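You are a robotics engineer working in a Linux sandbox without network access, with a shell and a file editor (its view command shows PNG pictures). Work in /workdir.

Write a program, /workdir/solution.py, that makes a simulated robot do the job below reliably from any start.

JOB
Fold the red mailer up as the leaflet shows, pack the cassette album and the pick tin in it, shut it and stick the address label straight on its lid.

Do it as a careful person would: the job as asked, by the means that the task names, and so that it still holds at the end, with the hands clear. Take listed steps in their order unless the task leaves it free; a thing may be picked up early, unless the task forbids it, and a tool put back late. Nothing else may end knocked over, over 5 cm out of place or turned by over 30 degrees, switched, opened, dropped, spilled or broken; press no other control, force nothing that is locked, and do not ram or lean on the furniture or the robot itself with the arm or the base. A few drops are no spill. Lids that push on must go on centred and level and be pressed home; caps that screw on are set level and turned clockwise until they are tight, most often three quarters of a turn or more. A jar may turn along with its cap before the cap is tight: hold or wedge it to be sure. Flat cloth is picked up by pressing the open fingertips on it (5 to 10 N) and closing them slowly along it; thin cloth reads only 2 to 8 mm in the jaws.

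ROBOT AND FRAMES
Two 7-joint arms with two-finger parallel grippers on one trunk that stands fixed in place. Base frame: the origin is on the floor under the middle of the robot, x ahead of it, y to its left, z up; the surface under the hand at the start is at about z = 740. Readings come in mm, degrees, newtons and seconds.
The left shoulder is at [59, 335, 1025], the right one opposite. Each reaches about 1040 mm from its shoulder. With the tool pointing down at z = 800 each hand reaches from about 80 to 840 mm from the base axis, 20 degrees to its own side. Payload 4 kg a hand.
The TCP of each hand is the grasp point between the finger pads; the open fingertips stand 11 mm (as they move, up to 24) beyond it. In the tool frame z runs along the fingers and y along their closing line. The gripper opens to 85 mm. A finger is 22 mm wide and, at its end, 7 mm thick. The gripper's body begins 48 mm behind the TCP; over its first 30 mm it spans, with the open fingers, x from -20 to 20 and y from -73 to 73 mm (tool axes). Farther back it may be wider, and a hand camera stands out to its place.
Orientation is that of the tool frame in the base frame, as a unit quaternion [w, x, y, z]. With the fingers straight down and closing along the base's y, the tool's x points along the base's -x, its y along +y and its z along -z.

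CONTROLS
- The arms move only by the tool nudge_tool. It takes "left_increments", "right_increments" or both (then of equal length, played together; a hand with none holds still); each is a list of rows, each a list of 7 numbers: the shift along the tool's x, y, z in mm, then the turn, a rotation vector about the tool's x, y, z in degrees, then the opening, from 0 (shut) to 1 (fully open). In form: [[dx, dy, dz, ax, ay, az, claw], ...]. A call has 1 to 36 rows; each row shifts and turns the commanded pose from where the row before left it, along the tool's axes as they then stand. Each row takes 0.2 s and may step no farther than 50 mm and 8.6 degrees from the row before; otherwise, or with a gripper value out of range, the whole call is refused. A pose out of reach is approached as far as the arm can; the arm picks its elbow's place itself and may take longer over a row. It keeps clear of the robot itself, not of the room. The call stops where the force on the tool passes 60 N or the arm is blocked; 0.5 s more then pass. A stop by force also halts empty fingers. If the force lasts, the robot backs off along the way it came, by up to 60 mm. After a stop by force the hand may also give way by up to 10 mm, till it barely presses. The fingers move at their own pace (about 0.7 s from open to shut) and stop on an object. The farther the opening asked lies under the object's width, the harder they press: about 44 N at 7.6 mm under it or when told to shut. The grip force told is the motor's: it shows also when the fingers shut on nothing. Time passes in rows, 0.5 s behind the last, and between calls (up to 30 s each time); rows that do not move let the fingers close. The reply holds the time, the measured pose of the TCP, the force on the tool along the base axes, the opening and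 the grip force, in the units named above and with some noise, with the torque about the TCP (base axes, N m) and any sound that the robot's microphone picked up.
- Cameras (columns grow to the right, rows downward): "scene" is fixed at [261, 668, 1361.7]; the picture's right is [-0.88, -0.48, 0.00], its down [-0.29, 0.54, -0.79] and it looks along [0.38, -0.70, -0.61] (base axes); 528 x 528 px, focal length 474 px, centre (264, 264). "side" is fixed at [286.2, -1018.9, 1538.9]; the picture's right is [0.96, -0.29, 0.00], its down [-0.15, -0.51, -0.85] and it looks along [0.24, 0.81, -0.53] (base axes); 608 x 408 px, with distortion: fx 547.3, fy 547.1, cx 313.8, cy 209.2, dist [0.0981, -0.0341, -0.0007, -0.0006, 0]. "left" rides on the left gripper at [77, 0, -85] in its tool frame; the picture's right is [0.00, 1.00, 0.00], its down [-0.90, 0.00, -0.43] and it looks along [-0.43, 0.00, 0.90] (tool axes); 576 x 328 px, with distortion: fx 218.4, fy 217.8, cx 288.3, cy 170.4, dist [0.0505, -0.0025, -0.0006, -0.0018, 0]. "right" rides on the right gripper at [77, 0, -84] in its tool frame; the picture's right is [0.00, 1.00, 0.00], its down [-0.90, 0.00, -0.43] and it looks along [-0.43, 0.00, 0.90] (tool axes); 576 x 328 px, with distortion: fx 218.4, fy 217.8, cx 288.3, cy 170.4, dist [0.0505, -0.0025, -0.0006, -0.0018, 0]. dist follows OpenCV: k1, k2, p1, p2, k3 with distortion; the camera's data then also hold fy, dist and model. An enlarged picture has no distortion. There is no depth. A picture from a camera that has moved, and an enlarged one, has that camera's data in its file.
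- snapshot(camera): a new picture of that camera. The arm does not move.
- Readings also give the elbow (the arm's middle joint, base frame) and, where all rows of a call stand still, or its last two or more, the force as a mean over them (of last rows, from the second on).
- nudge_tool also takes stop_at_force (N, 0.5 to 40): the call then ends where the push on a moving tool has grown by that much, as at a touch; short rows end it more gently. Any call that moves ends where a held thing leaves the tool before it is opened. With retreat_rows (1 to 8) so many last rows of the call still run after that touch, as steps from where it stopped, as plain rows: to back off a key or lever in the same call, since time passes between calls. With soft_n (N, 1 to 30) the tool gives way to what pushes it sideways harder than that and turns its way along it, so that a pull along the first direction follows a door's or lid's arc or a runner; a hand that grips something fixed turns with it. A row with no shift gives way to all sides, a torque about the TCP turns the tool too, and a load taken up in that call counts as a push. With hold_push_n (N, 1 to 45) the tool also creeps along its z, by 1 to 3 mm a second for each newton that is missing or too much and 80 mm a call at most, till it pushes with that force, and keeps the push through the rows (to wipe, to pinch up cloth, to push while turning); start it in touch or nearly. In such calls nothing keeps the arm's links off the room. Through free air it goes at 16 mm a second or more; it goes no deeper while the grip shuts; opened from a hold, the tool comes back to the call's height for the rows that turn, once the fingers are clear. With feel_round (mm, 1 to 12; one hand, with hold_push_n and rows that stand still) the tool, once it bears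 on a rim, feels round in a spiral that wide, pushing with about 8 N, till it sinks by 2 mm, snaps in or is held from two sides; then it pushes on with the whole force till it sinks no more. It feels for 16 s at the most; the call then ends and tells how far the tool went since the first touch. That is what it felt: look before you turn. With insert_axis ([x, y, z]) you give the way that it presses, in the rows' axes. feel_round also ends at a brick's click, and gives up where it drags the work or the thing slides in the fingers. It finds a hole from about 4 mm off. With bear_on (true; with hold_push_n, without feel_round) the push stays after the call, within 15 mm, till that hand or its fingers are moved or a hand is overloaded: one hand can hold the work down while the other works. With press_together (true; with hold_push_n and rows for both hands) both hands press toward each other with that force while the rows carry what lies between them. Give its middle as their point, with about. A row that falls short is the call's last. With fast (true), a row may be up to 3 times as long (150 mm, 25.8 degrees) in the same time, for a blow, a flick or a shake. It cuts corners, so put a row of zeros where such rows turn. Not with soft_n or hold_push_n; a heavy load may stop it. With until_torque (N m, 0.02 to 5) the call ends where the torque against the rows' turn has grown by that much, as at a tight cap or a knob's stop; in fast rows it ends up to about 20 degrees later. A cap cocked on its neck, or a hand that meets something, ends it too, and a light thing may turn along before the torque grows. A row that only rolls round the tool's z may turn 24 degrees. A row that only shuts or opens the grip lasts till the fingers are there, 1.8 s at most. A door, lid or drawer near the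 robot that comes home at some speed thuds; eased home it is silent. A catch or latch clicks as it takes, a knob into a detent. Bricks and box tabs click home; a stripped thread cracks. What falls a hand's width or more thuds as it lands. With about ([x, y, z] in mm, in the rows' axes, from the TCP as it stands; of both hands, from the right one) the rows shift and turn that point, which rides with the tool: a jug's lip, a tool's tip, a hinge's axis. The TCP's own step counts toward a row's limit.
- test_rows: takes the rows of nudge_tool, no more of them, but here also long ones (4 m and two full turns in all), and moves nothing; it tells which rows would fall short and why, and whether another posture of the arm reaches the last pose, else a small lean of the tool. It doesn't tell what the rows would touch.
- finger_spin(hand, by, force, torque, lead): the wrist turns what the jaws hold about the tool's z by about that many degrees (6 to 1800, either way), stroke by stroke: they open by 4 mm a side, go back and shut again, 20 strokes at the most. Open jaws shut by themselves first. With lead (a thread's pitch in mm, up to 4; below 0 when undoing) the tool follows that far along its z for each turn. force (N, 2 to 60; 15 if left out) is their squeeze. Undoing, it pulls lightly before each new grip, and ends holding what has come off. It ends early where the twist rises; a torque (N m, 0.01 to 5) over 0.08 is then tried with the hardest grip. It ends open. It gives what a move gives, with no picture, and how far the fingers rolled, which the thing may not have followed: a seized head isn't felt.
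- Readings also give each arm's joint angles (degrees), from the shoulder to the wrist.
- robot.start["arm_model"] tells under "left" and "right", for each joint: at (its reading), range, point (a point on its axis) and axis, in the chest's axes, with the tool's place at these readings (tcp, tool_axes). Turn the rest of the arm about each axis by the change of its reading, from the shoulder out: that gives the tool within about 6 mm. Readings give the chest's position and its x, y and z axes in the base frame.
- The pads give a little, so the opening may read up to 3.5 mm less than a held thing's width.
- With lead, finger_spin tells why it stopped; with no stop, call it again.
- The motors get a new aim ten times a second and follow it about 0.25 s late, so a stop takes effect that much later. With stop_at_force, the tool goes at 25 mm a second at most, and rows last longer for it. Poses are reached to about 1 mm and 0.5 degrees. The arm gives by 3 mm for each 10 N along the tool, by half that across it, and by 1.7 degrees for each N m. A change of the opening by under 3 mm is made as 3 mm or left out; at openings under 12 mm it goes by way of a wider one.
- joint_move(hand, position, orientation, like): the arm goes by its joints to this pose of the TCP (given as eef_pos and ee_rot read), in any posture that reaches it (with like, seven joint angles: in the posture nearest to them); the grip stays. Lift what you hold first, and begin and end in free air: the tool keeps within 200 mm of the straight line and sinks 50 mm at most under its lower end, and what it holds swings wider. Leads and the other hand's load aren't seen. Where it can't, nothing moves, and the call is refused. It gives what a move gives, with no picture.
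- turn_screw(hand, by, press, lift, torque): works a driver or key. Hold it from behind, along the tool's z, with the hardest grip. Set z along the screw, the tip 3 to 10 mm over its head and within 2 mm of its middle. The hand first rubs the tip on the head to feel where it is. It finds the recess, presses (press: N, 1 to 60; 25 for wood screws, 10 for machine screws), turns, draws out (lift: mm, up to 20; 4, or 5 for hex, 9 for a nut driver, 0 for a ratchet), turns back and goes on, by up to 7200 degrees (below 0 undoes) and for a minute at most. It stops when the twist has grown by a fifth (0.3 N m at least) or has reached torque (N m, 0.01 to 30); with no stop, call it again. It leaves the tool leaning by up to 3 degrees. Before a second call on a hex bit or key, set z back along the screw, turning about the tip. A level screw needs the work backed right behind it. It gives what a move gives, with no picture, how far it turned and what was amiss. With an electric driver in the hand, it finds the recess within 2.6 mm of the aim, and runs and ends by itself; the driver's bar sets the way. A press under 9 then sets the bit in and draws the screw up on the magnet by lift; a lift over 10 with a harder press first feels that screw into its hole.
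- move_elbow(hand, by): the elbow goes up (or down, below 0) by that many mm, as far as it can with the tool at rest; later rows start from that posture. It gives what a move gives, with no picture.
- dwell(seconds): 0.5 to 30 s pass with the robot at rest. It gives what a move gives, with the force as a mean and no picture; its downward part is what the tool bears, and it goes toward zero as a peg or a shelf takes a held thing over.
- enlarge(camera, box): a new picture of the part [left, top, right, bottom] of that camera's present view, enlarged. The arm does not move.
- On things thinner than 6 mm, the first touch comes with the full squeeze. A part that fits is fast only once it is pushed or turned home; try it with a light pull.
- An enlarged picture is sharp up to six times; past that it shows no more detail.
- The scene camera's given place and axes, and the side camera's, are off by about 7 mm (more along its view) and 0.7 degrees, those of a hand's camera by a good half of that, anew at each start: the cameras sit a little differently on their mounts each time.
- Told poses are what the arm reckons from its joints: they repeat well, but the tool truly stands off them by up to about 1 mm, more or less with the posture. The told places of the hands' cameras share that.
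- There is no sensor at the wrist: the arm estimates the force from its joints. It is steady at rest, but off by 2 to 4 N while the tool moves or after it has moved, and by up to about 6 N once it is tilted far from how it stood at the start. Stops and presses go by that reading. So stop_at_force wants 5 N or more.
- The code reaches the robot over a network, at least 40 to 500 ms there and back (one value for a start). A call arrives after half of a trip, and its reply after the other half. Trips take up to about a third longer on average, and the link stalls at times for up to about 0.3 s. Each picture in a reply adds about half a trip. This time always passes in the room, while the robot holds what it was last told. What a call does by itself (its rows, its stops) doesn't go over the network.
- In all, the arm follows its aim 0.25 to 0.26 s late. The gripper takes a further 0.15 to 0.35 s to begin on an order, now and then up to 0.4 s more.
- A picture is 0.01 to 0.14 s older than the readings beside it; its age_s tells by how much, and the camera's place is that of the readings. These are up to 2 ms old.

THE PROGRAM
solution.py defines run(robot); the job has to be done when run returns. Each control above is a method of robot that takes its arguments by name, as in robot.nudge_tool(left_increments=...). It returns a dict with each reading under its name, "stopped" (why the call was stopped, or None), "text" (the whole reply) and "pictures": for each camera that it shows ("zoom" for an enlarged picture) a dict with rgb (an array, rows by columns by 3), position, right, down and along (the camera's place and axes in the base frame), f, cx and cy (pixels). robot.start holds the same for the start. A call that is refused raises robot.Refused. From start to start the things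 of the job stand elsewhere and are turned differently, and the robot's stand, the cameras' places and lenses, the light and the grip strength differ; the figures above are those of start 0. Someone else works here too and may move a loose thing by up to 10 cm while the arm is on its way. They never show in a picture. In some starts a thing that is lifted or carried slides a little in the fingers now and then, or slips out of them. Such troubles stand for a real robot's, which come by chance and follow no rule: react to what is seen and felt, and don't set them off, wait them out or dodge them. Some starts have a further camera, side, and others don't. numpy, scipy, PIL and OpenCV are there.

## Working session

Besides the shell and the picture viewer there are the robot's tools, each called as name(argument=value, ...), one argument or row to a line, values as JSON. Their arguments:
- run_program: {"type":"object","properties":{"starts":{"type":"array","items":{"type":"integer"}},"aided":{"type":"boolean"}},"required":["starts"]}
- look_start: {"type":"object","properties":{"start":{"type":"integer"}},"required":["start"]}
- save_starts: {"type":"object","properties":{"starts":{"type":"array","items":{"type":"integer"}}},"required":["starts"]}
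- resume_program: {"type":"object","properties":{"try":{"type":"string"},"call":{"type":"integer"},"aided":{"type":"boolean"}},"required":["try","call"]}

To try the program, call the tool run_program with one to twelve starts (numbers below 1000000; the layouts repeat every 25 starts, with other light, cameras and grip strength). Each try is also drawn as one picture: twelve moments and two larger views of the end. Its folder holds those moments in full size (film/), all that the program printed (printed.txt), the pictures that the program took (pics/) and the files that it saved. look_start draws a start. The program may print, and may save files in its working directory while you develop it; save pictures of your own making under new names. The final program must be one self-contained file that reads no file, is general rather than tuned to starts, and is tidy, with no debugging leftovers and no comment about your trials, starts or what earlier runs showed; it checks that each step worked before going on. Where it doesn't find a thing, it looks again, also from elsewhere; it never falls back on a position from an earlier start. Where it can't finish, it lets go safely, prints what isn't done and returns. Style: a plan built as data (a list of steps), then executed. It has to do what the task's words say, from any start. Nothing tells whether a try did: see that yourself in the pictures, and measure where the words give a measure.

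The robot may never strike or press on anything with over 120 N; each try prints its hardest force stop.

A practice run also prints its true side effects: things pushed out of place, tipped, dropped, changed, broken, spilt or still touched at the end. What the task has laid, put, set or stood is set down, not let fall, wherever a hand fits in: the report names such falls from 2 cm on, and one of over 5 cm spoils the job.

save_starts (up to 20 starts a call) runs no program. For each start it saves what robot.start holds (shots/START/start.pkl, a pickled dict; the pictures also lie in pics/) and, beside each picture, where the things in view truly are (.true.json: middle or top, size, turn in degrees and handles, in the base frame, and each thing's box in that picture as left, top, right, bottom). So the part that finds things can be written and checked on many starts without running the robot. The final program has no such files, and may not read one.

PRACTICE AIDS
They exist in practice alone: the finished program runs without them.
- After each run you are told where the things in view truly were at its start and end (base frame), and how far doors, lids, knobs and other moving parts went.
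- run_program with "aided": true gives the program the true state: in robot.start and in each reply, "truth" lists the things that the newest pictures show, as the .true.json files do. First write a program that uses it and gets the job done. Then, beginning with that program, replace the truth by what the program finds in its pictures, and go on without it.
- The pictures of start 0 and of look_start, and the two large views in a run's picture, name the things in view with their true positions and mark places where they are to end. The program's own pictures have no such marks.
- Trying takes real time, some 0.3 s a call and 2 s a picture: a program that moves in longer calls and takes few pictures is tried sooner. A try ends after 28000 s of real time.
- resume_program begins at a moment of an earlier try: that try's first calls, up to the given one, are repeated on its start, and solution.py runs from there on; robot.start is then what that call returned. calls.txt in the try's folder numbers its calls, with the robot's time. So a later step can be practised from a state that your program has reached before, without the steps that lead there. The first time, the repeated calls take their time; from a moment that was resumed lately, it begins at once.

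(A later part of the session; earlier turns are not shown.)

```bash
cd /workdir && cat src/e_pack.py src/f_shut.py
```

```text
from d_fold import *


# ---------------------------------------------------------------------------------------------
# Packing.  A thing's frame has y along its length.  To reach far, the hand may tilt (the wrist
# comes toward the robot) and roll (the wrist goes along the thing).
# ---------------------------------------------------------------------------------------------

Item = namedtuple('Item', 'lying packed width floor')
ITEMS = {'cassette': Item(CASSETTE_LYING, CASSETTE_PACKED, 69, 3), 'tin': Item(TIN, TIN, 53, 20)}
LID_BACK = {'back': 84, 'lid': -35}


def across(roll):
    return lean('left', roll, 0, 90)


def tilted_cassette(angle, roll, gap, lift=0.0):
    """Fingers on the faces of the standing cassette, which leans on its near edge by an angle."""
    return Frame(vec(-8.5, 0, lift), rot(Y, -angle)) * Pose(vec(8.5, 0, 47), across(roll), gap)


def laying_path(roll):
    """Leans the cassette far over, then lowers its top on the lower finger and draws that out."""
    def lower_finger(x, z, angle):
        return Frame((x, 0, z + abs(roll) / 10), rot(Y, -angle)) * Pose(11 * X, across(roll), 22)

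    return ([tilted_cassette(62, roll, gap, lift) for gap, lift in ((8, 8), (8, 0), (22, 0))]
            + [lower_finger(*spot) for spot in ((-63.5, 24, 62), (-70.5, 10, 45), (-88.5, 10, 45), (-108, 100, 45))])


def over_item(width, tilt=0.0, roll=0.0):
    """Fingers at the sides of a flat thing, with their tips just clear of what it lies on."""
    return Frame(vec(-width / 2, 0, 0), rot(Y, -tilt)) * Pose(vec(width / 2, 0, 4 + abs(roll) / 8), across(roll), width)


def packing_spot(job):
    """A place well on the table where the opened box is out of the hands' way."""
    grips = [place(state) * (tilted_cassette(15, 0, 75) if shape is CASSETTE_STANDING else over_item(85))
             for name, (shape, state) in job.things.items() if name in ITEMS]
    hands = np.vstack([sweep([pose.moved(0, 0, 100), pose]).reshape(-1, 4) for pose in grips])
    things = Room(job.obstacles())

    def merit(state):
        points = mailer_points(state)
        return min(35, things.tree.query(points)[0].min(), Room([points]).clearance(hands)) - abs(state['y'] + 10) / 12

    return max(({**job.mailer, **LID_BACK, 'x': job.edge_at(y) + 80, 'y': y, 'yaw': 0} for y in range(-140, 101, 10)), key=merit)


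def move_inward(job):
    """The right hand, which has the wall, slides the box away from the table's edge."""
    spot, held = packing_spot(job), job.rig.told['right']
    wall = Pose(job.box.local(held.tip), job.box.axes.T @ held.axes)
    job.go('right', [wall.moved(0, 0, 7)], mm=3)
    job.mailer.update({key: spot[key] for key in PLACE})
    job.go('right', [wall.moved(0, 0, 7), wall], mm=8, deg=2)
    job.measure(['left'], {'back': 3, 'lid': 4})
    if job.edge_u() > -62:
        raise Failed("the box still hangs over the table's edge")


def lean_lid_back(job):
    """Bends the lid back, so that a hand has room over the box."""
    def pushed(angle):
        frame = fold({'back': 85, 'lid': angle})['lid']
        return touching(lean('left', 25, 25), frame((175, 35, 3)), -frame.axes[:, 2])

    start = max(20, job.mailer['lid'] + 20)
    path = [pushed(start).moved(-20, 50, 30)] + [pushed(angle) for angle in np.linspace(start, -66, 10)]
    job.reach('left', path)
    job.go('left', path[1:], mm=10)
    job.rig.wait(4)
    job.go('left', [pushed(-40), pushed(-20), pushed(0), pushed(0).moved(-40, 60, 60)])
    job.mailer.update(LID_BACK)
    job.measure(['left'], {'back': 3, 'lid': 10})
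    if job.mailer['lid'] > -22:
        raise Failed('the lid does not stay back')
    wall = job.rig.told['right'].moved(0, 0, 4)
    job.go('right', [wall.opened(gap) for gap in (0, 10, 20, 30, 30)] + [wall.opened(30).moved(0, 0, 80)], Frame())
    job.park('right')


def laying_spot(job, roll):
    """Free table near the cassette where it can be laid down and taken again from above."""
    state = job.things['cassette'][1]
    room = Room(job.obstacles(['cassette']) + [mailer_points(job.mailer)])
    lying = Frame(-43 * X)
    points = block(lying, 69, 109, 69)
    balls = np.vstack([sweep(laying_path(roll)).reshape(-1, 4), hand_balls(lying * over_item(69).jaws(85)),
                       np.column_stack([points, np.zeros(len(points))])])

    def merit(spot):
        frame = on_table(*spot)
        return (min(30, room.clearance(np.column_stack([frame(balls[:, :3]), balls[:, 3]])))
                - np.hypot(spot[0] - state['x'], spot[1] - state['y']) / 25 - abs(spot[2]) / 10)

    near = int(job.edge_at(250)) + 130
    return on_table(*max(((x, y, yaw) for x in range(760, near, -25) for y in range(80, 440, 25) for yaw in (-20, 0, 20)), key=merit))


def holds(job, width):
    return abs(job.rig.gap('left') - width + 1) < 4


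def back_out(job, gap):
    """Opens the left hand where it is and lifts it straight up."""
    job.grip('left', gap)
    job.go('left', [job.rig.told['left'].at_height(TABLE + 75)], Frame(), mm=12)
    job.go('left', [job.rig.told['left'].moved(-10, 0, 60)], Frame())


def lay_down(job, state):
    here = place(state)
    leans = ((0, 0), (12, 0), (12, 15), (12, -15), (24, 0), (24, 15), (24, -15), (24, 30), (24, -30))
    tilt, roll = job.easiest('left', {way: [here * tilted_cassette(*way, 75, lift) for lift in (70, 0)] for way in leans})
    there, path, grip = laying_spot(job, roll), laying_path(roll), tilted_cassette(tilt, roll, 50 + tilt)
    job.reach('left', [here * grip.moved(0, 0, 70), here * grip] + [there * pose for pose in path], Frame())
    if job.feel('left', [here * grip], mm=10):
        return back_out(job, grip.gap)
    job.go('left', [grip.opened(gap) for gap in (*range(40 + tilt, 15, -8), 8, 8, 8)], here)
    between = np.linspace(here.origin, there.origin, 12)
    lift = 8 if np.linalg.norm(between - place(job.things['tin'][1]).origin, axis=1).min() > 125 else 30
    way = [frame * tilted_cassette(tilt, roll, 8, lift) for frame in (here, there)] + [there * path[0]]
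    if not (holds(job, 17) and job.carry('left', way, mm=25, deg=5) and holds(job, 17)):
        set_down(job, 'left')
        return back_out(job, 70)
    job.feel('left', [there * path[1]], mm=3)
    job.grip('left', 22)
    job.go('left', path[3:6], there, mm=3, deg=3)
    job.go('left', path[6:], there)
    job.things['cassette'] = CASSETTE_LYING, dict(zip(PLACE, (*there(-43 * X)[:2], there.yaw)))


def lay_cassette(job):
    """The cassette stands on its edge, and is too tall for the box that way."""
    for _ in range(6):
        shape, state = job.find('cassette')
        if shape is CASSETTE_LYING:
            return state
        lay_down(job, state)
    raise Failed('the cassette does not lie down')


def is_packed(job, item):
    """Looks into the box from above."""
    views = [job.look('left', job.box((0, v, 20)), 270, job.box.axes @ across(12 + v / 2)) for v in (-10, 20)]
    expected = {**{key: job.mailer[key] for key in PLACE}, 'z': item.floor}
    fit = track(item.packed, expected, views, {'x': 8, 'y': 15, 'yaw': 8, 'z': 5})
    return fit.match > 0.5 and fit.count > 30 and fit.state['z'] < item.floor + 8


def watch_box(job):
    """The right hand looks on from afar.  Returns whether the box had to be found anew."""
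    def view():
        return job.look('right', job.box((20, 0, 30)), 470, lean('right', 42, 10))

    if job.is_still_there(MAILER, job.mailer, [view()]):
        return False
    job.measure(['right'], {'back': 2, 'lid': 5})
    view()
    return True


def carry_in(job, item, level):
    """Carries a thing low to the box, and over its wall.  Returns whether it is still in the hand."""
    for _ in range(2):
        beside = job.box * level.moved(-15, 165, 28)
        if not job.carry('left', [job.rig.told['left'].at_height(beside.tip[2]), beside], mm=25):
            return False
        if not watch_box(job):
            break
    way = [job.box * level.moved(*shift) for shift in ((-15, 165, 64), (0, 0, 64), (0, 0, 44))]
    return holds(job, item.width) and job.carry('left', way, mm=25) and holds(job, item.width)


def put_in(job, item, state):
    """Takes a flat thing across its width and sets it down inside the box."""
    here = place(state)
    leans = ((0, 0), (0, 12), (0, -12), (6, 0), (6, 20), (6, -20), (12, 0), (12, 20), (12, -20))
    tilt, roll = job.easiest('left', {way: [here * over_item(item.width, *way).moved(0, 0, z) for z in (80, 0)] for way in leans})
    grip, level = over_item(item.width, tilt, roll), over_item(item.width, 0, roll).jaws(item.width - 8)
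    job.reach('left', [here * grip.jaws(85).moved(0, 0, 55), here * grip, job.box * level.moved(0, 0, 64)], Frame())
    if not job.is_still_there(item.lying, state, [job.see('left')]) or job.feel('left', [here * grip.jaws(85)], mm=10):
        return back_out(job, 85)
    job.go('left', [grip.jaws(item.width + more) for more in (6, 0, -4, -8, -8, -8)], here)
    if holds(job, item.width) and carry_in(job, item, level):
        job.feel('left', [job.box * level.moved(0, 0, item.floor)], mm=5)
    else:
        set_down(job, 'left')
    back_out(job, item.width + 5)


def pack(job, name):
    for _ in range(6):
        job.measure(['left'], {'back': 2, 'lid': 5})
        watch_box(job)
        put_in(job, ITEMS[name], lay_cassette(job) if name == 'cassette' else job.find(name)[1])
        if is_packed(job, ITEMS[name]):
            del job.things[name]
            return
    raise Failed(f'the {name} is not in the box')
from e_pack import *


# ---------------------------------------------------------------------------------------------
# Shutting.  The lid's angle is 0 when it stands upright and 90 when it is shut.
# ---------------------------------------------------------------------------------------------

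def lid_frame(angle):
    """Origin on the lid's crease, z along the lid, x out of its top."""
    return Frame((58.5, 0, 52.5), rot(Y, -angle))


def lid_angle(job):
    return job.mailer['back'] + job.mailer['lid'] - 90


def lid_grip(hand, angle, gap, out=0.0):
    return lid_frame(angle) * Pose(vec(0, SIDE[hand] * 32, 96), lean(hand, 68, 0, 90), gap).backed(out)


def wing_push(hand, angle):
    axes = rot(Z, SIDE[hand] * 20) @ lean(hand, 68, 0, 90)
    return pushing(axes, f'{hand} wing', 158, SIDE[hand] * 107, {'back': 90, f'{hand} wing': angle}).moved(4.5, 0, 0)


def wing_pinch(hand, v, gap, off=-1.5):
    """Fingers either side of the upright lid and a wing that is folded flat on it."""
    return lid_frame(0) * Pose(vec(off, SIDE[hand] * v, 66 + (v - 52) * 0.27), lean(hand, 75, 0, 90), gap)


def swung(pose, angle):
    """A pose that goes along with the lid."""
    return hinge(lid_frame(0).origin, -Y, angle) * pose


def flap_guide(angle, bend):
    """The right hand's fingers on the outside of the tuck flap."""
    axes = lean('right', 20, np.interp(angle, [0, 65], [0, 28]))
    flap = lid_frame(angle) * Frame(104 * Z, rot(Y, -bend))
    push = -flap.axes[:, 0]
    corner = -11 * axes[:, 0] * np.interp(angle + bend, [60, 100], [-1, 1])
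    return touching(axes, flap((1.5, 0, 28)) - corner + push * (corner @ push), push)


def lid_press(angle):
    frame = lid_frame(angle)
    return touching(lean('right', 20), frame((1.5, -10, 85)), -frame.axes[:, 0])


def hold_lid(job):
    """The right hand takes the lid by its upper corner and stands it upright."""
    job.measure(SIDE, {'back': 3, 'lid': 6})
    back = lid_angle(job)
    path = [lid_grip('right', back, 70, 130), lid_grip('right', back, 70)]
    upright = [lid_grip('right', angle, 0) for angle in np.linspace(back, 0, 10)]
    job.approach({'right': path + upright + [wing_push('right', angle) for angle in (-30, 60, 155)]})
    job.go('right', path[1:], mm=15)
    job.go('right', [lid_grip('right', back, gap) for gap in (50, 35, 22, 14)])
    job.pinch('right', 'lid', 1.5, 4.5)
    job.go('right', upright, mm=6, deg=4)
    job.mailer['lid'] = 90 - job.mailer['back']
    job.measure(['left'], {'back': 3, 'lid': 4})


def pinch_wing(job, hand, then=()):
    """Bends a wing in, comes astride it and the lid, and pinches it flat."""
    bend = [wing_push(hand, -30).moved(0, SIDE[hand] * 90, 70)] + [wing_push(hand, a) for a in np.linspace(-30, 130, 16)]
    astride = [wing_pinch(hand, v, 34, -12) for v in (110, 110, 110, 80, 54)]
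    job.reach(hand, bend + astride + list(then))
    job.go(hand, bend[1:], mm=10)
    job.rig.wait(0.5)
    job.go(hand, [wing_push(hand, angle) for angle in range(130, 49, -20)] + [Pose(vec(25, SIDE[hand] * 125, 115), bend[0].axes)])
    job.go(hand, astride, mm=8)
    job.go(hand, [wing_pinch(hand, 52, gap, 5 - gap / 2) for gap in (28, 22, 16, 8)] + [wing_pinch(hand, 52, 0)] * 3, mm=5)
    job.mailer[f'{hand} wing'] = 170
    if not 4.5 < job.rig.gap(hand) < 14:
        job.go(hand, [wing_pinch(hand, v, 34, -12) for v in (54, 54, 54, 130)], mm=8)
        job.mailer[f'{hand} wing'] = 75
        raise Failed(f'the {hand} wing is not in the fingers')


def fold_left_wing(job):
    """From here on the left hand has the lid."""
    pinch_wing(job, 'left', [swung(wing_pinch('left', v, 0), 72) for v in (52, 100)])
    job.go('right', [lid_grip('right', 0, gap) for gap in (10, 20, 30)] + [lid_grip('right', 0, 30, 120)], mm=15)


def fold_right_wing(job):
    pinch_wing(job, 'right')
    job.rig.wait(4)
    job.go('right', [wing_pinch('right', 52, 14, -4)] * 3)
    job.go('right', [wing_pinch('right', v, 14, -4) for v in (66, 80, 100)], mm=5)
    job.go('right', [wing_pinch('right', 170, 14, -4)])
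    job.mailer['right wing'] = 100
    job.measure(['right'], {'back': 3, 'lid': 4, 'right wing': 8})
    if job.mailer['right wing'] < 87:
        raise Failed('the right wing does not stay in')


def tuck_flap(job):
    """Both hands swing the lid down, the right one keeping the flap bent in till it is behind the front wall."""
    told = job.rig.told['left']
    hold = Pose(job.box.local(told.tip), job.box.axes.T @ told.axes)
    bend = [flap_guide(0, angle) for angle in np.linspace(-30, 118, 16)]
    way_in = [Pose(vec(*tip), lean('right', 20)) for tip in ((20, -170, 190), (110, -120, 220))]

    def swing(angles, mm):
        job.move({'left': [swung(hold, a) for a in angles], 'right': [flap_guide(a, 118) for a in angles]}, mm=mm)

    job.reach('right', way_in + bend + [flap_guide(72, 118)])
    job.go('right', way_in[1:] + bend[:1])
    job.go('right', bend[1:], mm=8)
    free = job.rig.force('left')
    for start, end, mm in ((0, 28, 8), (28, 44, 8), (44, 60, 8), (60, 72, 4)):
        swing(range(start + 4, end + 1, 4), mm)
        if np.linalg.norm(job.rig.force('left') - free) > 16:
            swing(range(end, -1, -4), 8)
            job.go('right', bend[::-2] + way_in[::-1])
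            job.mailer['flap'] = 60
            raise Failed('the lid meets a wall')
    last = flap_guide(72, 118)
    job.go('right', [last.moved(-10, 0, 4), last.moved(-22, 0, 10), Pose(vec(-80, -30, 110), last.axes)], mm=4)
    job.go('right', [Pose(vec(-40, -10, 125), lean('right', 20)), lid_press(60)])
    job.go('right', [lid_press(73)], mm=4)
    way_out = [swung(hold.opened(12).moved(-1.5, more, 0.27 * more), 72) for more in (0, 0, 0, 14, 28, 48)]
    job.go('left', way_out, mm=5)
    job.go('right', [lid_press(angle) for angle in (80, 88)], mm=3)
    job.go('left', [swung(wing_pinch('left', 200, 12), 60)])


def return_to_lid(job):
    job.approach({'right': [lid_press(30), lid_press(91)]})


def press_lid(job):
    """The right hand, which is over the lid, presses it home till the creases have set."""
    job.go('right', [lid_press(88), lid_press(91)], mm=3)
    job.rig.wait(25)
    job.go('right', [lid_press(80)], mm=3)
    job.go('right', [lid_press(60), Pose(vec(0, -100, 150), lean('right', 20))], mm=15)
    job.mailer.update({'back': 86, 'lid': 94, 'flap': 85, 'left wing': 95, 'right wing': 95})
    job.measure(SIDE, {'back': 3, 'lid': 16})
    if lid_angle(job) < 86:
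        raise Failed('the lid does not stay shut')
```

```bash
cd /workdir && cat src/g_label.py src/z_plan.py; cat tools/build.py; cat tools/offline.py tools/st.py tools/lg.sh tools/ends.sh
```

```text
from f_shut import *


# ---------------------------------------------------------------------------------------------
# The label.  Its frame has y along its long side; the edge at -x hangs over the feeder.
# ---------------------------------------------------------------------------------------------

LID_MIDDLE = vec(4, 0, 54)
PEEL = ((0, 4, 18), (2, 10, 28), (6, 20, 35), (13, 35, 35), (22, 52, 35), (33, 70, 35), (45, 95, 35), (45, 115, 30))


def label_grip(heading, gap):
    """Level fingers, one over the other, on the near right corner of the label."""
    return Pose(vec(-10 - 11 * np.sin(np.radians(heading)), -32, 0), rot(Z, heading) @ aim(X, -Y), gap)


def pitched(pose, angle):
    """The fingers pointing down by an angle."""
    return pose._replace(axes=rot(-pose.axes[:, 0], angle) @ pose.axes)


def peeling_path(heading):
    grip = label_grip(heading, 30).moved(0, 0, -1)
    way_in = [pitched(pose, 8) for pose in (grip.backed(50).moved(0, 0, 120), grip.backed(50).moved(0, 0, 8), grip)]
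    return way_in + [Frame(grip.tip + [0, y, z], rot(X, 8 - tilt)) * pitched(Pose(vec(0, 0, 0), grip.axes), 8) for y, z, tilt in PEEL]


def has_label(job):
    return 0.15 < job.rig.gap('right') < 2


def peel_label(job):
    """Takes the label by its overhanging corner and peels it off along its length."""
    shape, state = job.find('label')
    frame = shape.frames(state)[0]
    paths = {heading: [frame * pose for pose in peeling_path(heading)] for heading in (75, 60, 45, 30, 15)}
    job.label_heading = job.easiest('right', paths)
    path = paths[job.label_heading]
    job.reach('right', path, Frame())
    if not job.is_still_there(shape, state, [job.see('right')]):
        raise Failed('the label has been moved')
    if not job.feel('right', path[1:3], mm=10):
        job.go('right', [path[2].opened(gap) for gap in (20, 12, 6, 0, 0, 0)], Frame())
    if not has_label(job):
        job.go('right', path[2::-1], Frame(), mm=10)
        raise Failed('the label is not in the fingers')
    job.go('right', path[3:], Frame(), mm=4, deg=4)
    if not has_label(job):
        raise Failed('the label does not come off the feeder')


def look_at_lid(job, height):
    middle = job.box(LID_MIDDLE + height * Z)
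    return [job.look('left', middle, 240, job.box.axes @ lean('left', *angles)) for angles in ((35, 0, 45), (25, 25, 0))]


def see_label(job, views, height, slope):
    """Finds the label over the middle of the lid.  Returns its frame, made level, in the mailer's."""
    middle = job.box(LID_MIDDLE + height * Z)
    expected = {'x': middle[0], 'y': middle[1], 'yaw': job.box.yaw, 'z': middle[2] - TABLE, 'slope': slope}
    fit = track(LABEL, expected, views, {'x': 8, 'y': 8, 'yaw': 8, 'z': 4, 'slope': 5})
    if not fit.good:
        raise Failed('the label is not seen over the lid')
    return Frame(job.box.local(place(fit.state).origin), rot(Z, fit.state['yaw'] - job.box.yaw))


def on_lid(hand, u, v, height, out=20):
    return touching(lean(hand, out), LID_MIDDLE + [u, v, height], -Z)


def lowered(job, slope, height, tilt, gap=0.0, back=0.0):
    """The right hand with the label, whose far end is at a height over the lid."""
    grip = label_grip(job.label_heading, 0)
    end = Frame(LID_MIDDLE + [0, 45, height], rot(X, -slope))
    return Pose(end(grip.backed(back).tip - [0, 45, 0]), rot(X, -tilt) @ grip.axes, gap)


def aim_label(job):
    """Holds the label over the lid and sees how it hangs in the fingers."""
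    for _ in range(3):
        job.measure(['left'], {'back': 2, 'lid': 3})
        job.reach('right', [lowered(job, 15, 70, 15), lowered(job, 8.5, 0, 24)])
        job.go('right', [lowered(job, 15, 25, 15)], mm=8)
        views = look_at_lid(job, 28)
        if job.is_still_there(MAILER, job.mailer, views):
            break
    seen = see_label(job, views, 28, 24)
    back = rot(Z, -seen.yaw)
    job.label_aim = job.box * Frame(LID_MIDDLE * [1, 1, 0] - back @ seen.origin, back)


def stick_label(job):
    """Lays the label's far end on the lid.  The left hand holds it down while the right one comes off the glue."""
    def lower(*stages, **options):
        job.go('right', [lowered(job, *stage) for stage in stages], job.label_aim, **options)

    job.reach('left', [on_lid('left', 0, 60, 70), on_lid('left', 0, 14, 0)])
    lower((15, 25, 15), (15, 6, 15), (12, -1, 20), mm=3)
    job.go('left', [on_lid('left', 0, 36, 14)], mm=15)
    job.go('left', [on_lid('left', 0, 36, -8)], mm=3)
    lower((9.5, 0, 24), mm=3)
    job.go('left', [on_lid('left', 0, 12, -9)], mm=3)
    lower(*[(10.5, 0, 24, 12)] * 4)
    lower(*[(10.5, 0, 24, 12, back) for back in (8, 16, 30, 45)], mm=3)
    lower((10.5, 40, 24, 12, 110), mm=15)
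    job.go('left', [on_lid('left', 0, 12, 8)], mm=5)
    job.go('left', [on_lid('left', 0, 60, 70)])


def smooth_label(job):
    """Strokes the label down, lane by lane, while the right hand keeps the box from sliding."""
    job.measure(['left'], {'back': 2, 'lid': 3})
    hold = on_lid('right', -5, -82, 0, 40)
    job.approach({'right': [hold.backed(70), hold], 'left': [on_lid('left', 0, 60, 90), on_lid('left', 0, -42, 0)]})
    job.go('right', [hold.moved(0, 0, 8)], mm=15)
    job.go('right', [hold.moved(0, 0, -9)], mm=3)
    for u in (0, -20, 20):
        job.go('left', [on_lid('left', u, 40, 8)], mm=15)
        job.go('left', [on_lid('left', u, 40, -6), on_lid('left', u, -44, -6), on_lid('left', u, -42, 8)], mm=4)
    job.go('left', [on_lid('left', 0, 40, 70)])
    job.go('right', [hold.moved(0, 0, 8)], mm=4)
    job.go('right', [hold.backed(100)])
    job.measure(SIDE, {'back': 2, 'lid': 3})
    seen = see_label(job, look_at_lid(job, 0), 0, 0)
    if np.abs(seen.origin - LID_MIDDLE)[:2].max() > 12 or abs(seen.yaw) > 6:
        raise Failed('the label is not straight on the lid')


def withdraw(job):
    for hand in SIDE:
        job.park(hand)
from g_label import *


# ---------------------------------------------------------------------------------------------
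# The plan
# ---------------------------------------------------------------------------------------------

# A step that fails is tried again, after its remedy if it has one.
Step = namedtuple('Step', 'name action arguments tries remedy', defaults=[(), 1, None])

PLAN = [
    Step('find the things', survey, tries=3),
    Step("bring the blank to the table's edge", drag_blank, tries=2, remedy=let_go),
    Step('raise the front wall', raise_front_wall, tries=3, remedy=start_over),
    Step('lift the lid off the table', lift_lid, tries=3, remedy=start_over),
    Step('raise the back wall', raise_back_wall, tries=3),
    Step('hold the back wall', clamp_back_wall),
    Step('fold the right ears in', fold_ears, ('right',)),
    Step('square the front wall', square_front_wall),
    Step('fold and lock the right wall', fold_side, ('right',), tries=2),
    Step('hold the right wall', change_hands),
    Step('fold the left ears in', fold_ears, ('left',)),
    Step('fold and lock the left wall', fold_side, ('left',), tries=2),
    Step('move the box in from the edge', move_inward),
    Step('lean the lid back', lean_lid_back, tries=2),
    Step('lay the cassette flat', lay_cassette),
    Step('pack the cassette', pack, ('cassette',)),
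    Step('pack the tin', pack, ('tin',)),
    Step('hold the lid upright', hold_lid, tries=3, remedy=let_go),
    Step("fold the lid's left wing in", fold_left_wing, tries=2),
    Step("fold the lid's right wing in", fold_right_wing, tries=3),
    Step('tuck the flap in', tuck_flap, tries=3, remedy=fold_right_wing),
    Step('press the lid shut', press_lid, tries=2, remedy=return_to_lid),
    Step('peel the label off', peel_label, tries=4),
    Step('line the label up over the lid', aim_label, tries=2),
    Step('stick the label on the lid', stick_label),
    Step('smooth the label down', smooth_label),
    Step('take the hands away', withdraw),
]


def carry_out(job, step):
    for tries_left in reversed(range(step.tries)):
        try:
            return step.action(job, *step.arguments)
        except Failed:
            if not tries_left:
                raise
        if step.remedy:
            step.remedy(job)


def run(robot):
    job = Job(robot)
    for index, step in enumerate(PLAN):
        try:
            carry_out(job, step)
        except (Failed, robot.Refused) as reason:
            let_go(job)
            print(f'Stopped: {reason}.  Not done:', '; '.join(step.name for step in PLAN[index:]))
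            return
"""build.py [dev [from-step [to-step]]]: joins src/ into solution.py"""
import sys,glob,re
parts=[open(f).read() for f in sorted(glob.glob('/workdir/src/[a-z]_*.py'))]
text=parts[0].rstrip()+'\n'+''.join('\n\n'+re.sub(r'^from \w+ import \*\n+','',p).rstrip()+'\n' for p in parts[1:])
if sys.argv[1:2]==['dev']:
    text+=f"\n\nARGS={sys.argv[2:]!r}\n"+open('/workdir/tools/devtail.py').read()
open('/workdir/solution.py','w').write(text)
import sys;sys.path[:0]=['/workdir/src','/workdir/tools']
from z_plan import *
import geo,time
np.set_printoptions(precision=1,suppress=True,linewidth=200)
EDGES={}
class Fake:
    def __init__(s,n): s.start=geo.start(n)
def job_of(n):
    T=geo.truth(n);j=Job(Fake(n));st=lambda k:dict(x=T[k]['centre'][0],y=T[k]['centre'][1],yaw=T[k]['yaw']+90)
    j.mailer=st('red mailer');j.things={'cassette':(CASSETTE_STANDING,st('cassette album')),'tin':(TIN,st('pick tin')),'label':(LABEL_ON_FEEDER,st('address label'))}
    vs=[View(j.cameras[k],p,np.vstack([j.rig.balls(h) for h in SIDE])) for k,p in j.rig.robot.start['pictures'].items() if k in('scene','side')]
    try: e=table_edge(vs)[1]
    except Exception: e=480
    j.edge=vec(0,480 if e<505 else 530);return j
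if __name__=='__main__':
  for n in range(25):
    j=job_of(n);t=time.time();spot=work_spot(j);room=Room(j.obstacles());F=on_table(*spot)
    c=lambda path:round(float(room.clearance(sweep([F*p for p in path])).min()))if room.clearance(sweep([F*p for p in path])).min()<999 else 999
    blank=mailer_points({'x':0,'y':0,'yaw':0})-TABLE*Z
    r=drag_route(j,spot)
    print(n,spot[:2],'fork',c(fork_path(-13)+bending_path(40,115)),'clamp',c(clamp_path()),'ears',[c(ears_path(h)) for h in SIDE],'side',[c(sum(side_path(h,-13),[])) for h in SIDE],'blank',round(room.tree.query(F(blank))[0].min()),'drag',round(room.tree.query(j.box(blank))[0].min()),round(min(room.tree.query(on_table(*s)(blank))[0].min() for s in r)),round(time.time()-t,1))
import sys,glob,pickle;sys.path[:0]=['/workdir/src','/workdir/tools']
from z_plan import *
np.set_printoptions(precision=1,suppress=True,linewidth=200)
class Fake:
    class Refused(Exception): pass
def load(run,index):
    d=pickle.load(open(f'/workdir/runs/{run.replace(".","_start")}/state{index:02d}.pkl','rb'))
    r=Fake();r.start=d['start'];job=Job(r);job.rig.reply=d['reply'];job.rig.told={h:Pose(*p) for h,p in d['told'].items()}
    job.__dict__.update({k:(Frame(*v[1:]) if isinstance(v,tuple) and v[0]=='Frame' else v) for k,v in d['rest'].items()})
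    job.things={k:(THINGS[k].shapes[i],st) for k,(i,st) in d['things'].items()}
    return job
def best(job,hand,path,frame=None):
    path=[(frame or job.box)*p for p in path];q=job.rig.arms[hand].postures(path[0])
    if not len(q): return -99,None
    e=job.rig.arms[hand].ease(q,along_path(path,50,12),np.array([[0,0,0,0.]]));return round(e.max(),1),q[e.argmax()].round()
#!/bin/bash
# lg.sh RUN[.START] [from-step [to-step]] : compact log
r=${1/./_start}; f=/workdir/runs/$r/log.txt; [ -f $f ] || f=$(ls -d /workdir/runs/$r*/log.txt | head -1)
awk -v a="${2:-0}" -v b="${3:-99}" '$3=="=="{s=$4} (s>=a&&s<=b)' $f | sed -E 's/ (RFE|RBE|RO|RR|RI|LFE|LBE|LO|LR|LI)=(8[6-9]|9[0-4])//g; s/^([0-9]+) [0-9]+s /\1 /; s/, /,/g; s/[a-z_]+:([0-9]+)\//\1\//; s/ [0-9.]+s$//' | cut -c1-${W:-230}
#!/bin/bash
for f in /workdir/runs/$1*/log.txt; do echo "$(basename $(dirname $f)): $(grep -c FAILED $f) $(grep -a END $f | sed -E 's/ (RFE|RBE|RO|RR|RI|LFE|LBE|LO|LR|LI)=(8[6-9]|9[0-4])//g; s/\(old\)//g' | cut -c1-${W:-260})"; done
```

```bash
cd /workdir && cat tools/devtail.py; cat tools/fv.py | head -60; W=200 tools/lg.sh 080.0 9 11
```

```text
# ---- development only ----
import pickle,os,sys,time,json,traceback,glob
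np.set_printoptions(precision=1,suppress=True,linewidth=200)
class Spy:
    def __init__(s,robot): s.robot=robot;s.start=robot.start;s.Refused=robot.Refused;s.n=0;s.T={};s.fresh=[];s.t=0;s.take(robot.start)
    def take(s,r):
        s.fresh=[t['name'] for t in r.get('truth') or []];s.T.update({t['name']:t for t in r.get('truth') or []});s.t=r.get('time_s',s.t)
    def __getattr__(s,k):
        def call(**kw):
            r=getattr(s.robot,k)(**kw);s.n+=1;s.take(r);return r
        return call
NAMES={'front':'front wall','back':'back wall','lid':'lid','flap':'tuck flap'}
for _h in SIDE: NAMES.update({f'{_h} {a}':f'{_h} {b}' for a,b in(('front ear','front ear'),('back ear','back ear'),('wing','lid wing'),('outer','outer wall'),('ridge','wall top'),('inner','inner wall'))})
def short(k): return {'front':'FW','back':'BW','lid':'L','flap':'TF'}.get(k,k) if ' ' not in k else ''.join(w[0] for w in k.split()).upper()
def true_mailer(spy):
    m=spy.T.get('red mailer')
    if not m: return {}
    return dict(x=m['centre'][0],y=m['centre'][1],yaw=m['yaw']+90,**{k:spy.T['red mailer '+v]['now'] for k,v in NAMES.items() if 'red mailer '+v in spy.T})
def truth_line(spy):
    t=true_mailer(spy)
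    if not t: return ''
    m=spy.T['red mailer']
    return f"T({t['x']:.0f},{t['y']:.0f},{t['yaw']:.0f}"+(f" z{m['centre'][2]-741:.0f} t{m['tilt']}" if m['tilt']>1 else '')+') '+' '.join(f'{short(k)}={v:.0f}' for k,v in t.items() if k in NAMES and abs(v)>2.5 and 'red mailer '+NAMES[k] in spy.fresh)
TRUE={'cassette':'cassette album','tin':'pick tin','label':'address label'}
def thing_line(spy,name):
    t=spy.T.get(TRUE[name]);return f"{name}{'' if TRUE[name] in spy.fresh else '(old)'}{[round(v) for v in t['centre']]} y{wrap(t['yaw']+90,180):.0f} t{t['tilt']}" if t else ''
def run(robot):
    spy=Spy(robot);log=open('log.txt','w');shots=[];opts=dict(a.split('=') for a in ARGS)
    def say(*a): print(f'{spy.n} {spy.t:.0f}s',*a,file=log,flush=True)
    first=0
    if 'arm_model' in robot.start and not robot.start.get('time_s'): job=Job(spy)
    else:
        d=min((pickle.load(open(f,'rb')) for r in opts['from'].split(',') for f in glob.glob(f'/workdir/runs/{r.replace(".","_start")+("" if "." in r else "*")}/state*.pkl')),key=lambda d:abs(d['t']-robot.start.get('time_s',d['t']))+sum(np.abs(np.array(d['reply'][h+'_joint angles'])-robot.start[h+'_joint angles']).sum() for h in SIDE))
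        spy.start=d['start'];job=Job(spy);first=d['index'];spy.n=d['n'];spy.T={**d['T'],**spy.T};job.rig.reply=robot.start;spy.t=d['t']
        job.rig.told={h:Pose(*p) for h,p in d['told'].items()}
        for k,(fix,table) in d['cams'].items(): job.cameras[k].fix,job.cameras[k].table=fix,table
        job.__dict__.update({k:(Frame(*v[1:]) if isinstance(v,tuple) and v[0]=='Frame' else v) for k,v in d['rest'].items()});job.mailer={**dict.fromkeys(PANELS,0.),**job.mailer};job.things={k:(THINGS[k].shapes[i],st) for k,(i,st) in d['things'].items()}
        first=[s.name for s in PLAN].index(d['name']) if d['name'] in [s.name for s in PLAN] else first
    def save(index):
        if not spy.n: return
        spy.dwell(seconds=0.5)
        pickle.dump(dict(index=index,name=PLAN[index].name if index<len(PLAN) else '',n=spy.n,t=spy.t,T=spy.T,start={k:(v if k!='pictures' else dict.fromkeys(v)) for k,v in spy.start.items()},reply=job.rig.reply,told={h:tuple(p) for h,p in job.rig.told.items()},
            cams={k:(c.fix,c.table) for k,c in job.cameras.items()},things={k:(THINGS[k].shapes.index(s),st) for k,(s,st) in job.things.items()},
            rest={k:(v if not isinstance(v,Frame) else ('Frame',v.origin,v.axes)) for k,v in job.__dict__.items() if k not in('rig','cameras','things') and (isinstance(v,Frame) or not callable(v))}),open(f'state{index:02d}.pkl','wb'))
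    def wrapped(obj,name,after):
        f=getattr(obj,name)
        def g(*a,**k):
            r=f(*a,**k);after(r,a,k);return r
        setattr(obj,name,g)
    def where():
        fr=[f for f in traceback.extract_stack() if f.name not in('g','action','where','moved','move','go','run','carry_out','<listcomp>','fitted','<dictcomp>') and f.filename==traceback.extract_stack()[-1].filename]
        return '/'.join(f'{f.name}:{f.lineno}' for f in fr[:1]+fr[1:][-1:])
    def moved(r,a,k):
        w=where();rig=job.rig;quiet=('reach' in w and not r and all(np.abs(rig.force(h)).max()<6 for h in a[0]))
        if quiet: return
        box=job.box if job.mailer else Frame()
        hs=' '.join(f"{h[0]}{box.local(rig.measured(h).tip).round().astype(int).tolist()} F{rig.force(h).round().astype(int).tolist()} e{np.linalg.norm(rig.measured(h).tcp-rig.told[h].tcp):.0f} g{rig.gap(h):.1f}".replace(', ',',') for h in a[0])
        heard=[l for l in rig.reply['text'].split('\n') if not l.startswith(('left','right','chest','time'))]
        say(w,hs,truth_line(spy),*[thing_line(spy,n) for n in TRUE if n in ' '.join(f.name+' '+(f.line or '') for f in traceback.extract_stack()[:-2])+current[0] and 'survey' not in w],r or '',heard or '')
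    current=['']
    wrapped(job.rig,'move',moved)
    wrapped(job.rig,'settle',lambda r,a,k:r or say('UNSETTLED',a[0],where()))
    wrapped(job.rig,'swing',lambda r,a,k:say('swing',a[0],job.rig.joints(a[0])[0].round().astype(int).tolist(),job.rig.reply['stopped'] or ''))
    see=job.see
    def see2(camera):
        pic=spy.snapshot(camera=camera)['pictures'][camera];balls=np.vstack([job.rig.balls(h) for h in SIDE])
        v=View(job.cameras[camera],pic,balls);v.number=len(shots)
        shots.append(dict(cam=camera,n=spy.n,pic={**{k:x for k,x in pic.items() if k!='rgb'},'png':cv2.imencode('.png',np.ascontiguousarray(pic['rgb'][...,:3]))[1]},balls=balls,T=dict(spy.T),fresh=spy.fresh));return v
    job.see=see2;fits=[]
    g=globals();track0=g['track']
    def fitted(shape,expected,views,doubts,*a,**k):
        t0=time.time();f=track0(shape,expected,views,doubts,*a,**k);name=[n for n,v in g.items() if v is shape][0]
        fits.append(dict(shape=name,expected=dict(expected),views=[v.number for v in views],doubts=doubts,state=dict(f.state),cams={k:(c.fix,c.table) for k,c in job.cameras.items()},where=where(),true=true_mailer(spy)))
        t=true_mailer(spy) if shape is MAILER else {}
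        say(f'  FIT{len(fits)-1}',where().split('/')[0],name,' '.join(f"{k if k in('x','y','yaw','z') else short(k)}={f.state[k]:.1f}"+(f'({f.state[k]-t[k]:+.1f})' if k in t else '') for k in doubts),f'm={f.match:.2f} n={f.count}',*[thing_line(spy,n) for n in TRUE if n.upper() in name],f'{time.time()-t0:.1f}s');return f
    g['track']=fitted
    t0=time.time();result='all done'
    try:
        for index in range(first,min(len(PLAN),int(opts.get('to',99))+1)):
            step=PLAN[index];save(index);say(f'== {index} {step.name}');current[0]=step.name
            def action(*a,step=step):
                try: return step.action(*a)
                except Failed as e: say('FAILED',e,[f'{f.name}:{f.lineno}' for f in traceback.extract_tb(e.__traceback__)][1:]);raise
            carry_out(job,step._replace(action=action))
        save(index+1)
    except (Failed,robot.Refused) as e:
        result=f'failed at {index} {step.name}: {e}'
        if 'let_go' in g and 'letgo' in opts: let_go(job)
    except Exception: result='CRASH '+traceback.format_exc()[-600:]
    say('END',result,truth_line(spy),*[thing_line(spy,n) for n in TRUE]);print(result,f'{spy.t:.0f}s',f'real {time.time()-t0:.0f}s')
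    pickle.dump((shots,fits),open('shots.pkl','wb'))
"""fv.py run fit... : overlays of logged fits"""
import sys,glob;sys.path[:0]=['/workdir/src','/workdir/tools']
from vt import *
import z_plan
def load(run): return pickle.load(open(sorted(glob.glob(f'/workdir/runs/{run.replace(".","_start")}*/shots.pkl'))[0],'rb'))
def view(shot,cams):
    c=Camera(shot['cam'] in SIDE);c.fix,c.table=cams[shot['cam']]
    return View(c,{**shot['pic'],'rgb':cv2.imdecode(shot['pic']['png'],1)},shot['balls'])
def raw(shot): return cv2.imdecode(shot['pic']['png'],1)
if __name__=='__main__':
    shots,fits=load(sys.argv[1]);ims=[]
    for a in sys.argv[2:]:
        if a[0]=='s': ims.append(raw(shots[int(a[1:])]));continue
        f=fits[int(a.rstrip('r'))]
        for i in f['views']: ims.append(raw(shots[i]) if a[-1]=='r' else overlay(getattr(z_plan,f['shape']),f['state'],view(shots[i],f['cams'])))
    sheet(ims,2 if len(ims)<=4 else 3)
178 == 9 hold the right wall
180 1314/hold_wall:1306 r[-10,-85,25] F[0,-1,2] e1 g30.0 T(473,1,0) BW=84 LW=15  
181 1314/hold_wall:1307 r[-10,-86,25] F[-4,-5,10] e4 g9.8 T(473,1,0) BW=84 LW=15  
182 change_hands:1316 l[56,73,15] F[4,-1,12] e5 g30.4 T(473,1,1) BW=84 LW=15  
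183 change_hands:1318 l[55,183,94] F[2,1,0] e1 g30.4 T(474,1,0) FW=87 BW=84 L=8 LW=15  
187 swing left [-22,18,-1,100,139,-84,-11] 
189   FIT16 change_hands:1319 MAILER x=474.3(+0.3) y=2.3(+0.3) yaw=0.4(+0.4) FW=86.7(-0.0) BW=83.6(-0.6) L=9.1(+0.7) m=0.91 n=495
190 == 10 fold the left ears in
192 fold_ears:1220 l[-110,119,30] F[1,2,0] e1 g0.0 T(474,2,0) FW=87 BW=84 LFE=-11  
193 fold_ears:1221 l[-33,58,20] F[2,2,0] e1 g0.0 T(474,2,0) FW=87 LFE=162  
195 fold_ears:1223 l[-39,115,19] F[2,1,1] e0 g0.0 T(474,2,0) FW=87 LFE=96  
196 fold_ears:1220 l[96,165,30] F[1,1,-1] e1 g0.0 T(474,2,0) FW=87 BW=84  
197 fold_ears:1221 l[35,57,20] F[0,1,0] e1 g0.0 T(475,2,0) BW=84 LFE=96 LBE=162 LW=15  
199 fold_ears:1223 l[40,115,20] F[3,0,1] e0 g0.0 T(475,2,0) LFE=96 LBE=96 LW=15  
200 fold_ears:1225 l[21,170,81] F[2,1,1] e1 g0.0 T(475,2,0) FW=87 BW=84 LW=15  
204 swing left [-36,20,-19,99,143,-80,-16] 
206   FIT17 fold_ears:1226 MAILER x=474.7(-0.3) y=3.0(+0.0) yaw=0.4(+0.4) FW=87.5(+0.8) LFE=95.3(-1.0).1(-1.8) m=0.94 n=499
207 == 11 fold and lock the left wall
209 swing left [-14,12,6,102,139,-74,20] 
211 fold_side:1280 l[-14,209,-41] F[1,0,0] e0 g41.0 T(475,3,0) FW=87 BW=84  
212 fold_side:1281 l[-8,116,71] F[1,10,2] e6 g42.9 T(476,-1,0) LFE=96 LBE=96 LW=28 LO=67 LR=8 LI=8  
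213 fold_side:1282 l[-8,78,35] F[-4,8,18] e10 g43.7 T(476,-1,0) LFE=96 LBE=96 LW=149 LO=78 LI=78  
214 fold_side:1283 l[-8,75,15] F[0,7,15] e8 g39.8 T(476,-1,0) FW=87 LFE=95 LR=13 LI=124  
215 fold_side:1285 l[-8,79,14] F[0,-4,11] e10 g37.4 T(475,2,0) FW=87 LR=4 LI=136  
217 fold_side:1286 l[-10,81,71] F[-1,1,-1] e1 g35.5 T(474,3,0) LW=72 LO=78 LR=6  
218 fold_side:1289 l[-10,81,71] F[-1,1,-1] e1 g35.5 T(474,3,0) LW=71 LO=78 LR=6  
219 fold_side:1290 l[-10,82,43] F[0,1,5] e2 g35.5 T(474,3,0) LW=70 LO=77 LR=9 LI=111  
220 fold_side:1291 l[-11,82,59] F[0,1,-1] e1 g35.5 T(474,3,0) LW=70 LO=63 LR=7 LI=99  
221 fold_side:1289 l[4,82,71] F[1,0,0] e1 g35.5 T(474,3,0) LW=70 LO=63 LR=7 LI=99  
222 fold_side:1290 l[5,81,43] F[0,0,5] e2 g35.5 T(474,3,0) LW=70 LO=62 LR=8 LI=110  
223 fold_side:1291 l[4,83,59] F[0,0,-1] e1 g35.5 T(474,3,0) LW=70 LO=61 LR=8 LI=100  
224 fold_side:1289 l[-20,82,71] F[0,0,0] e0 g35.5 T(474,3,0) LW=70 LO=61 LR=8 LI=100  
225 fold_side:1290 l[-20,81,43] F[0,1,6] e2 g35.5 T(474,3,0) LW=70 LO=60 LR=8 LI=111  
226 fold_side:1291 l[-21,82,59] F[0,1,0] e1 g35.5 T(474,3,0) LW=70 LO=58 LR=7 LI=101  
227 fold_side:1294 l[-20,82,105] F[-1,0,-1] e1 g35.5 T(474,3,0) FW=87 LW=70 LR=7 LI=101  
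231 swing left [-12,18,12,100,136,-87,-8] 
233   FIT18 fold_side:1296 MAILER x=474.4(+0.4) y=1.8(-0.2) yaw=0.1(+0.1) FW=86.6(-0.1) BW=82.2(-1.6) L=0.8(+2.6) LO=57.0(-1.2) m=0.71 n=481
233 FAILED the left wall does not stay up ['fold_side:1298']
235 fold_side:1280 l[-15,209,-41] F[1,0,0] e0 g39.8 T(474,2,0) FW=87 BW=84 LO=58 LR=7  
236 fold_side:1281 l[-10,111,68] F[1,2,0] e1 g39.8 T(474,2,0) LW=70 LO=58 LR=7 LI=101  
237 fold_side:1282 l[-9,77,25] F[-1,1,2] e2 g25.4 T(475,2,0) LW=91 LR=11 LI=136  
238 fold_side:1283 l[-10,73,6] F[-2,2,1] e0 g33.1 T(475,2,0) FW=87 LR=11 LI=135  
239 fold_side:1285 l[-9,85,5] F[-1,0,-2] e1 g9.4 T(475,3,0) FW=87 LR=58 LI=121  
240 fold_side:1286 l[-10,81,70] F[1,1,-1] e1 g24.2 T(474,3,0) LW=81 LO=54 LR=28 LI=83  
241 fold_side:1289 l[-10,82,70] F[0,1,0] e0 g0.0 T(474,3,0) LW=80 LO=54 LR=28 LI=83  
242 fold_side:1290 l[-10,77,53] F[-6,-2,26] e14 g0.0 T(474,3,0) LBE=100 LW=79 LO=57 LR=30  
243 fold_side:1291 l[-10,82,58] F[0,0,0] e0 g0.0 T(474,3,0) LW=79 LO=52 LR=30  
244 fold_side:1289 l[4,82,70] F[0,1,-1] e1 g0.0 T(474,3,0) LW=79 LO=52 LR=29 LI=85  
245 fold_side:1290 l[6,77,54] F[-5,-3,24] e14 g0.0 T(474,3,0) LBE=99 LW=79 LO=56 LR=30  
246 fold_side:1291 l[5,81,58] F[0,0,-2] e1 g0.0 T(474,3,0) LW=79 LO=51 LR=30  
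247 fold_side:1289 l[-20,82,70] F[0,0,-1] e0 g0.0 T(474,3,0) LW=79 LO=51 LR=29  
248 fold_side:1290 l[-20,78,53] F[-7,0,26] e14 g0.0 T(474,3,0) LBE=96 LW=79 LO=54 LR=29  
249 fold_side:1291 l[-20,82,58] F[0,0,-1] e1 g0.0 T(474,3,0) LW=79 LO=50 LR=29  
250 fold_side:1294 l[-20,82,105] F[0,1,0] e1 g0.0 T(474,3,0) FW=87 LW=79 LR=29  
254 swing left [-13,18,12,100,136,-86,-8] 
256   FIT19 fold_side:1296 MAILER x=474.4(+0.4) y=0.9(-1.1) yaw=0.1(+0.1) FW=87.5(+0.7) BW=83.3(-2.0) L=0.9(+2.6) LO=49.3(-0.5) m=0.69 n=492
256 FAILED the left wall does not stay up ['fold_side:1298']
256 END failed at 11 fold and lock the left wall: the left wall does not stay up T(474,2,0) FW=87 BW=85 LW=79 LR=29 cassette[771,270,774] y-23 t0 tin[555,225,750] y-40 t0 label[589,-304,815] y-33 t1
```

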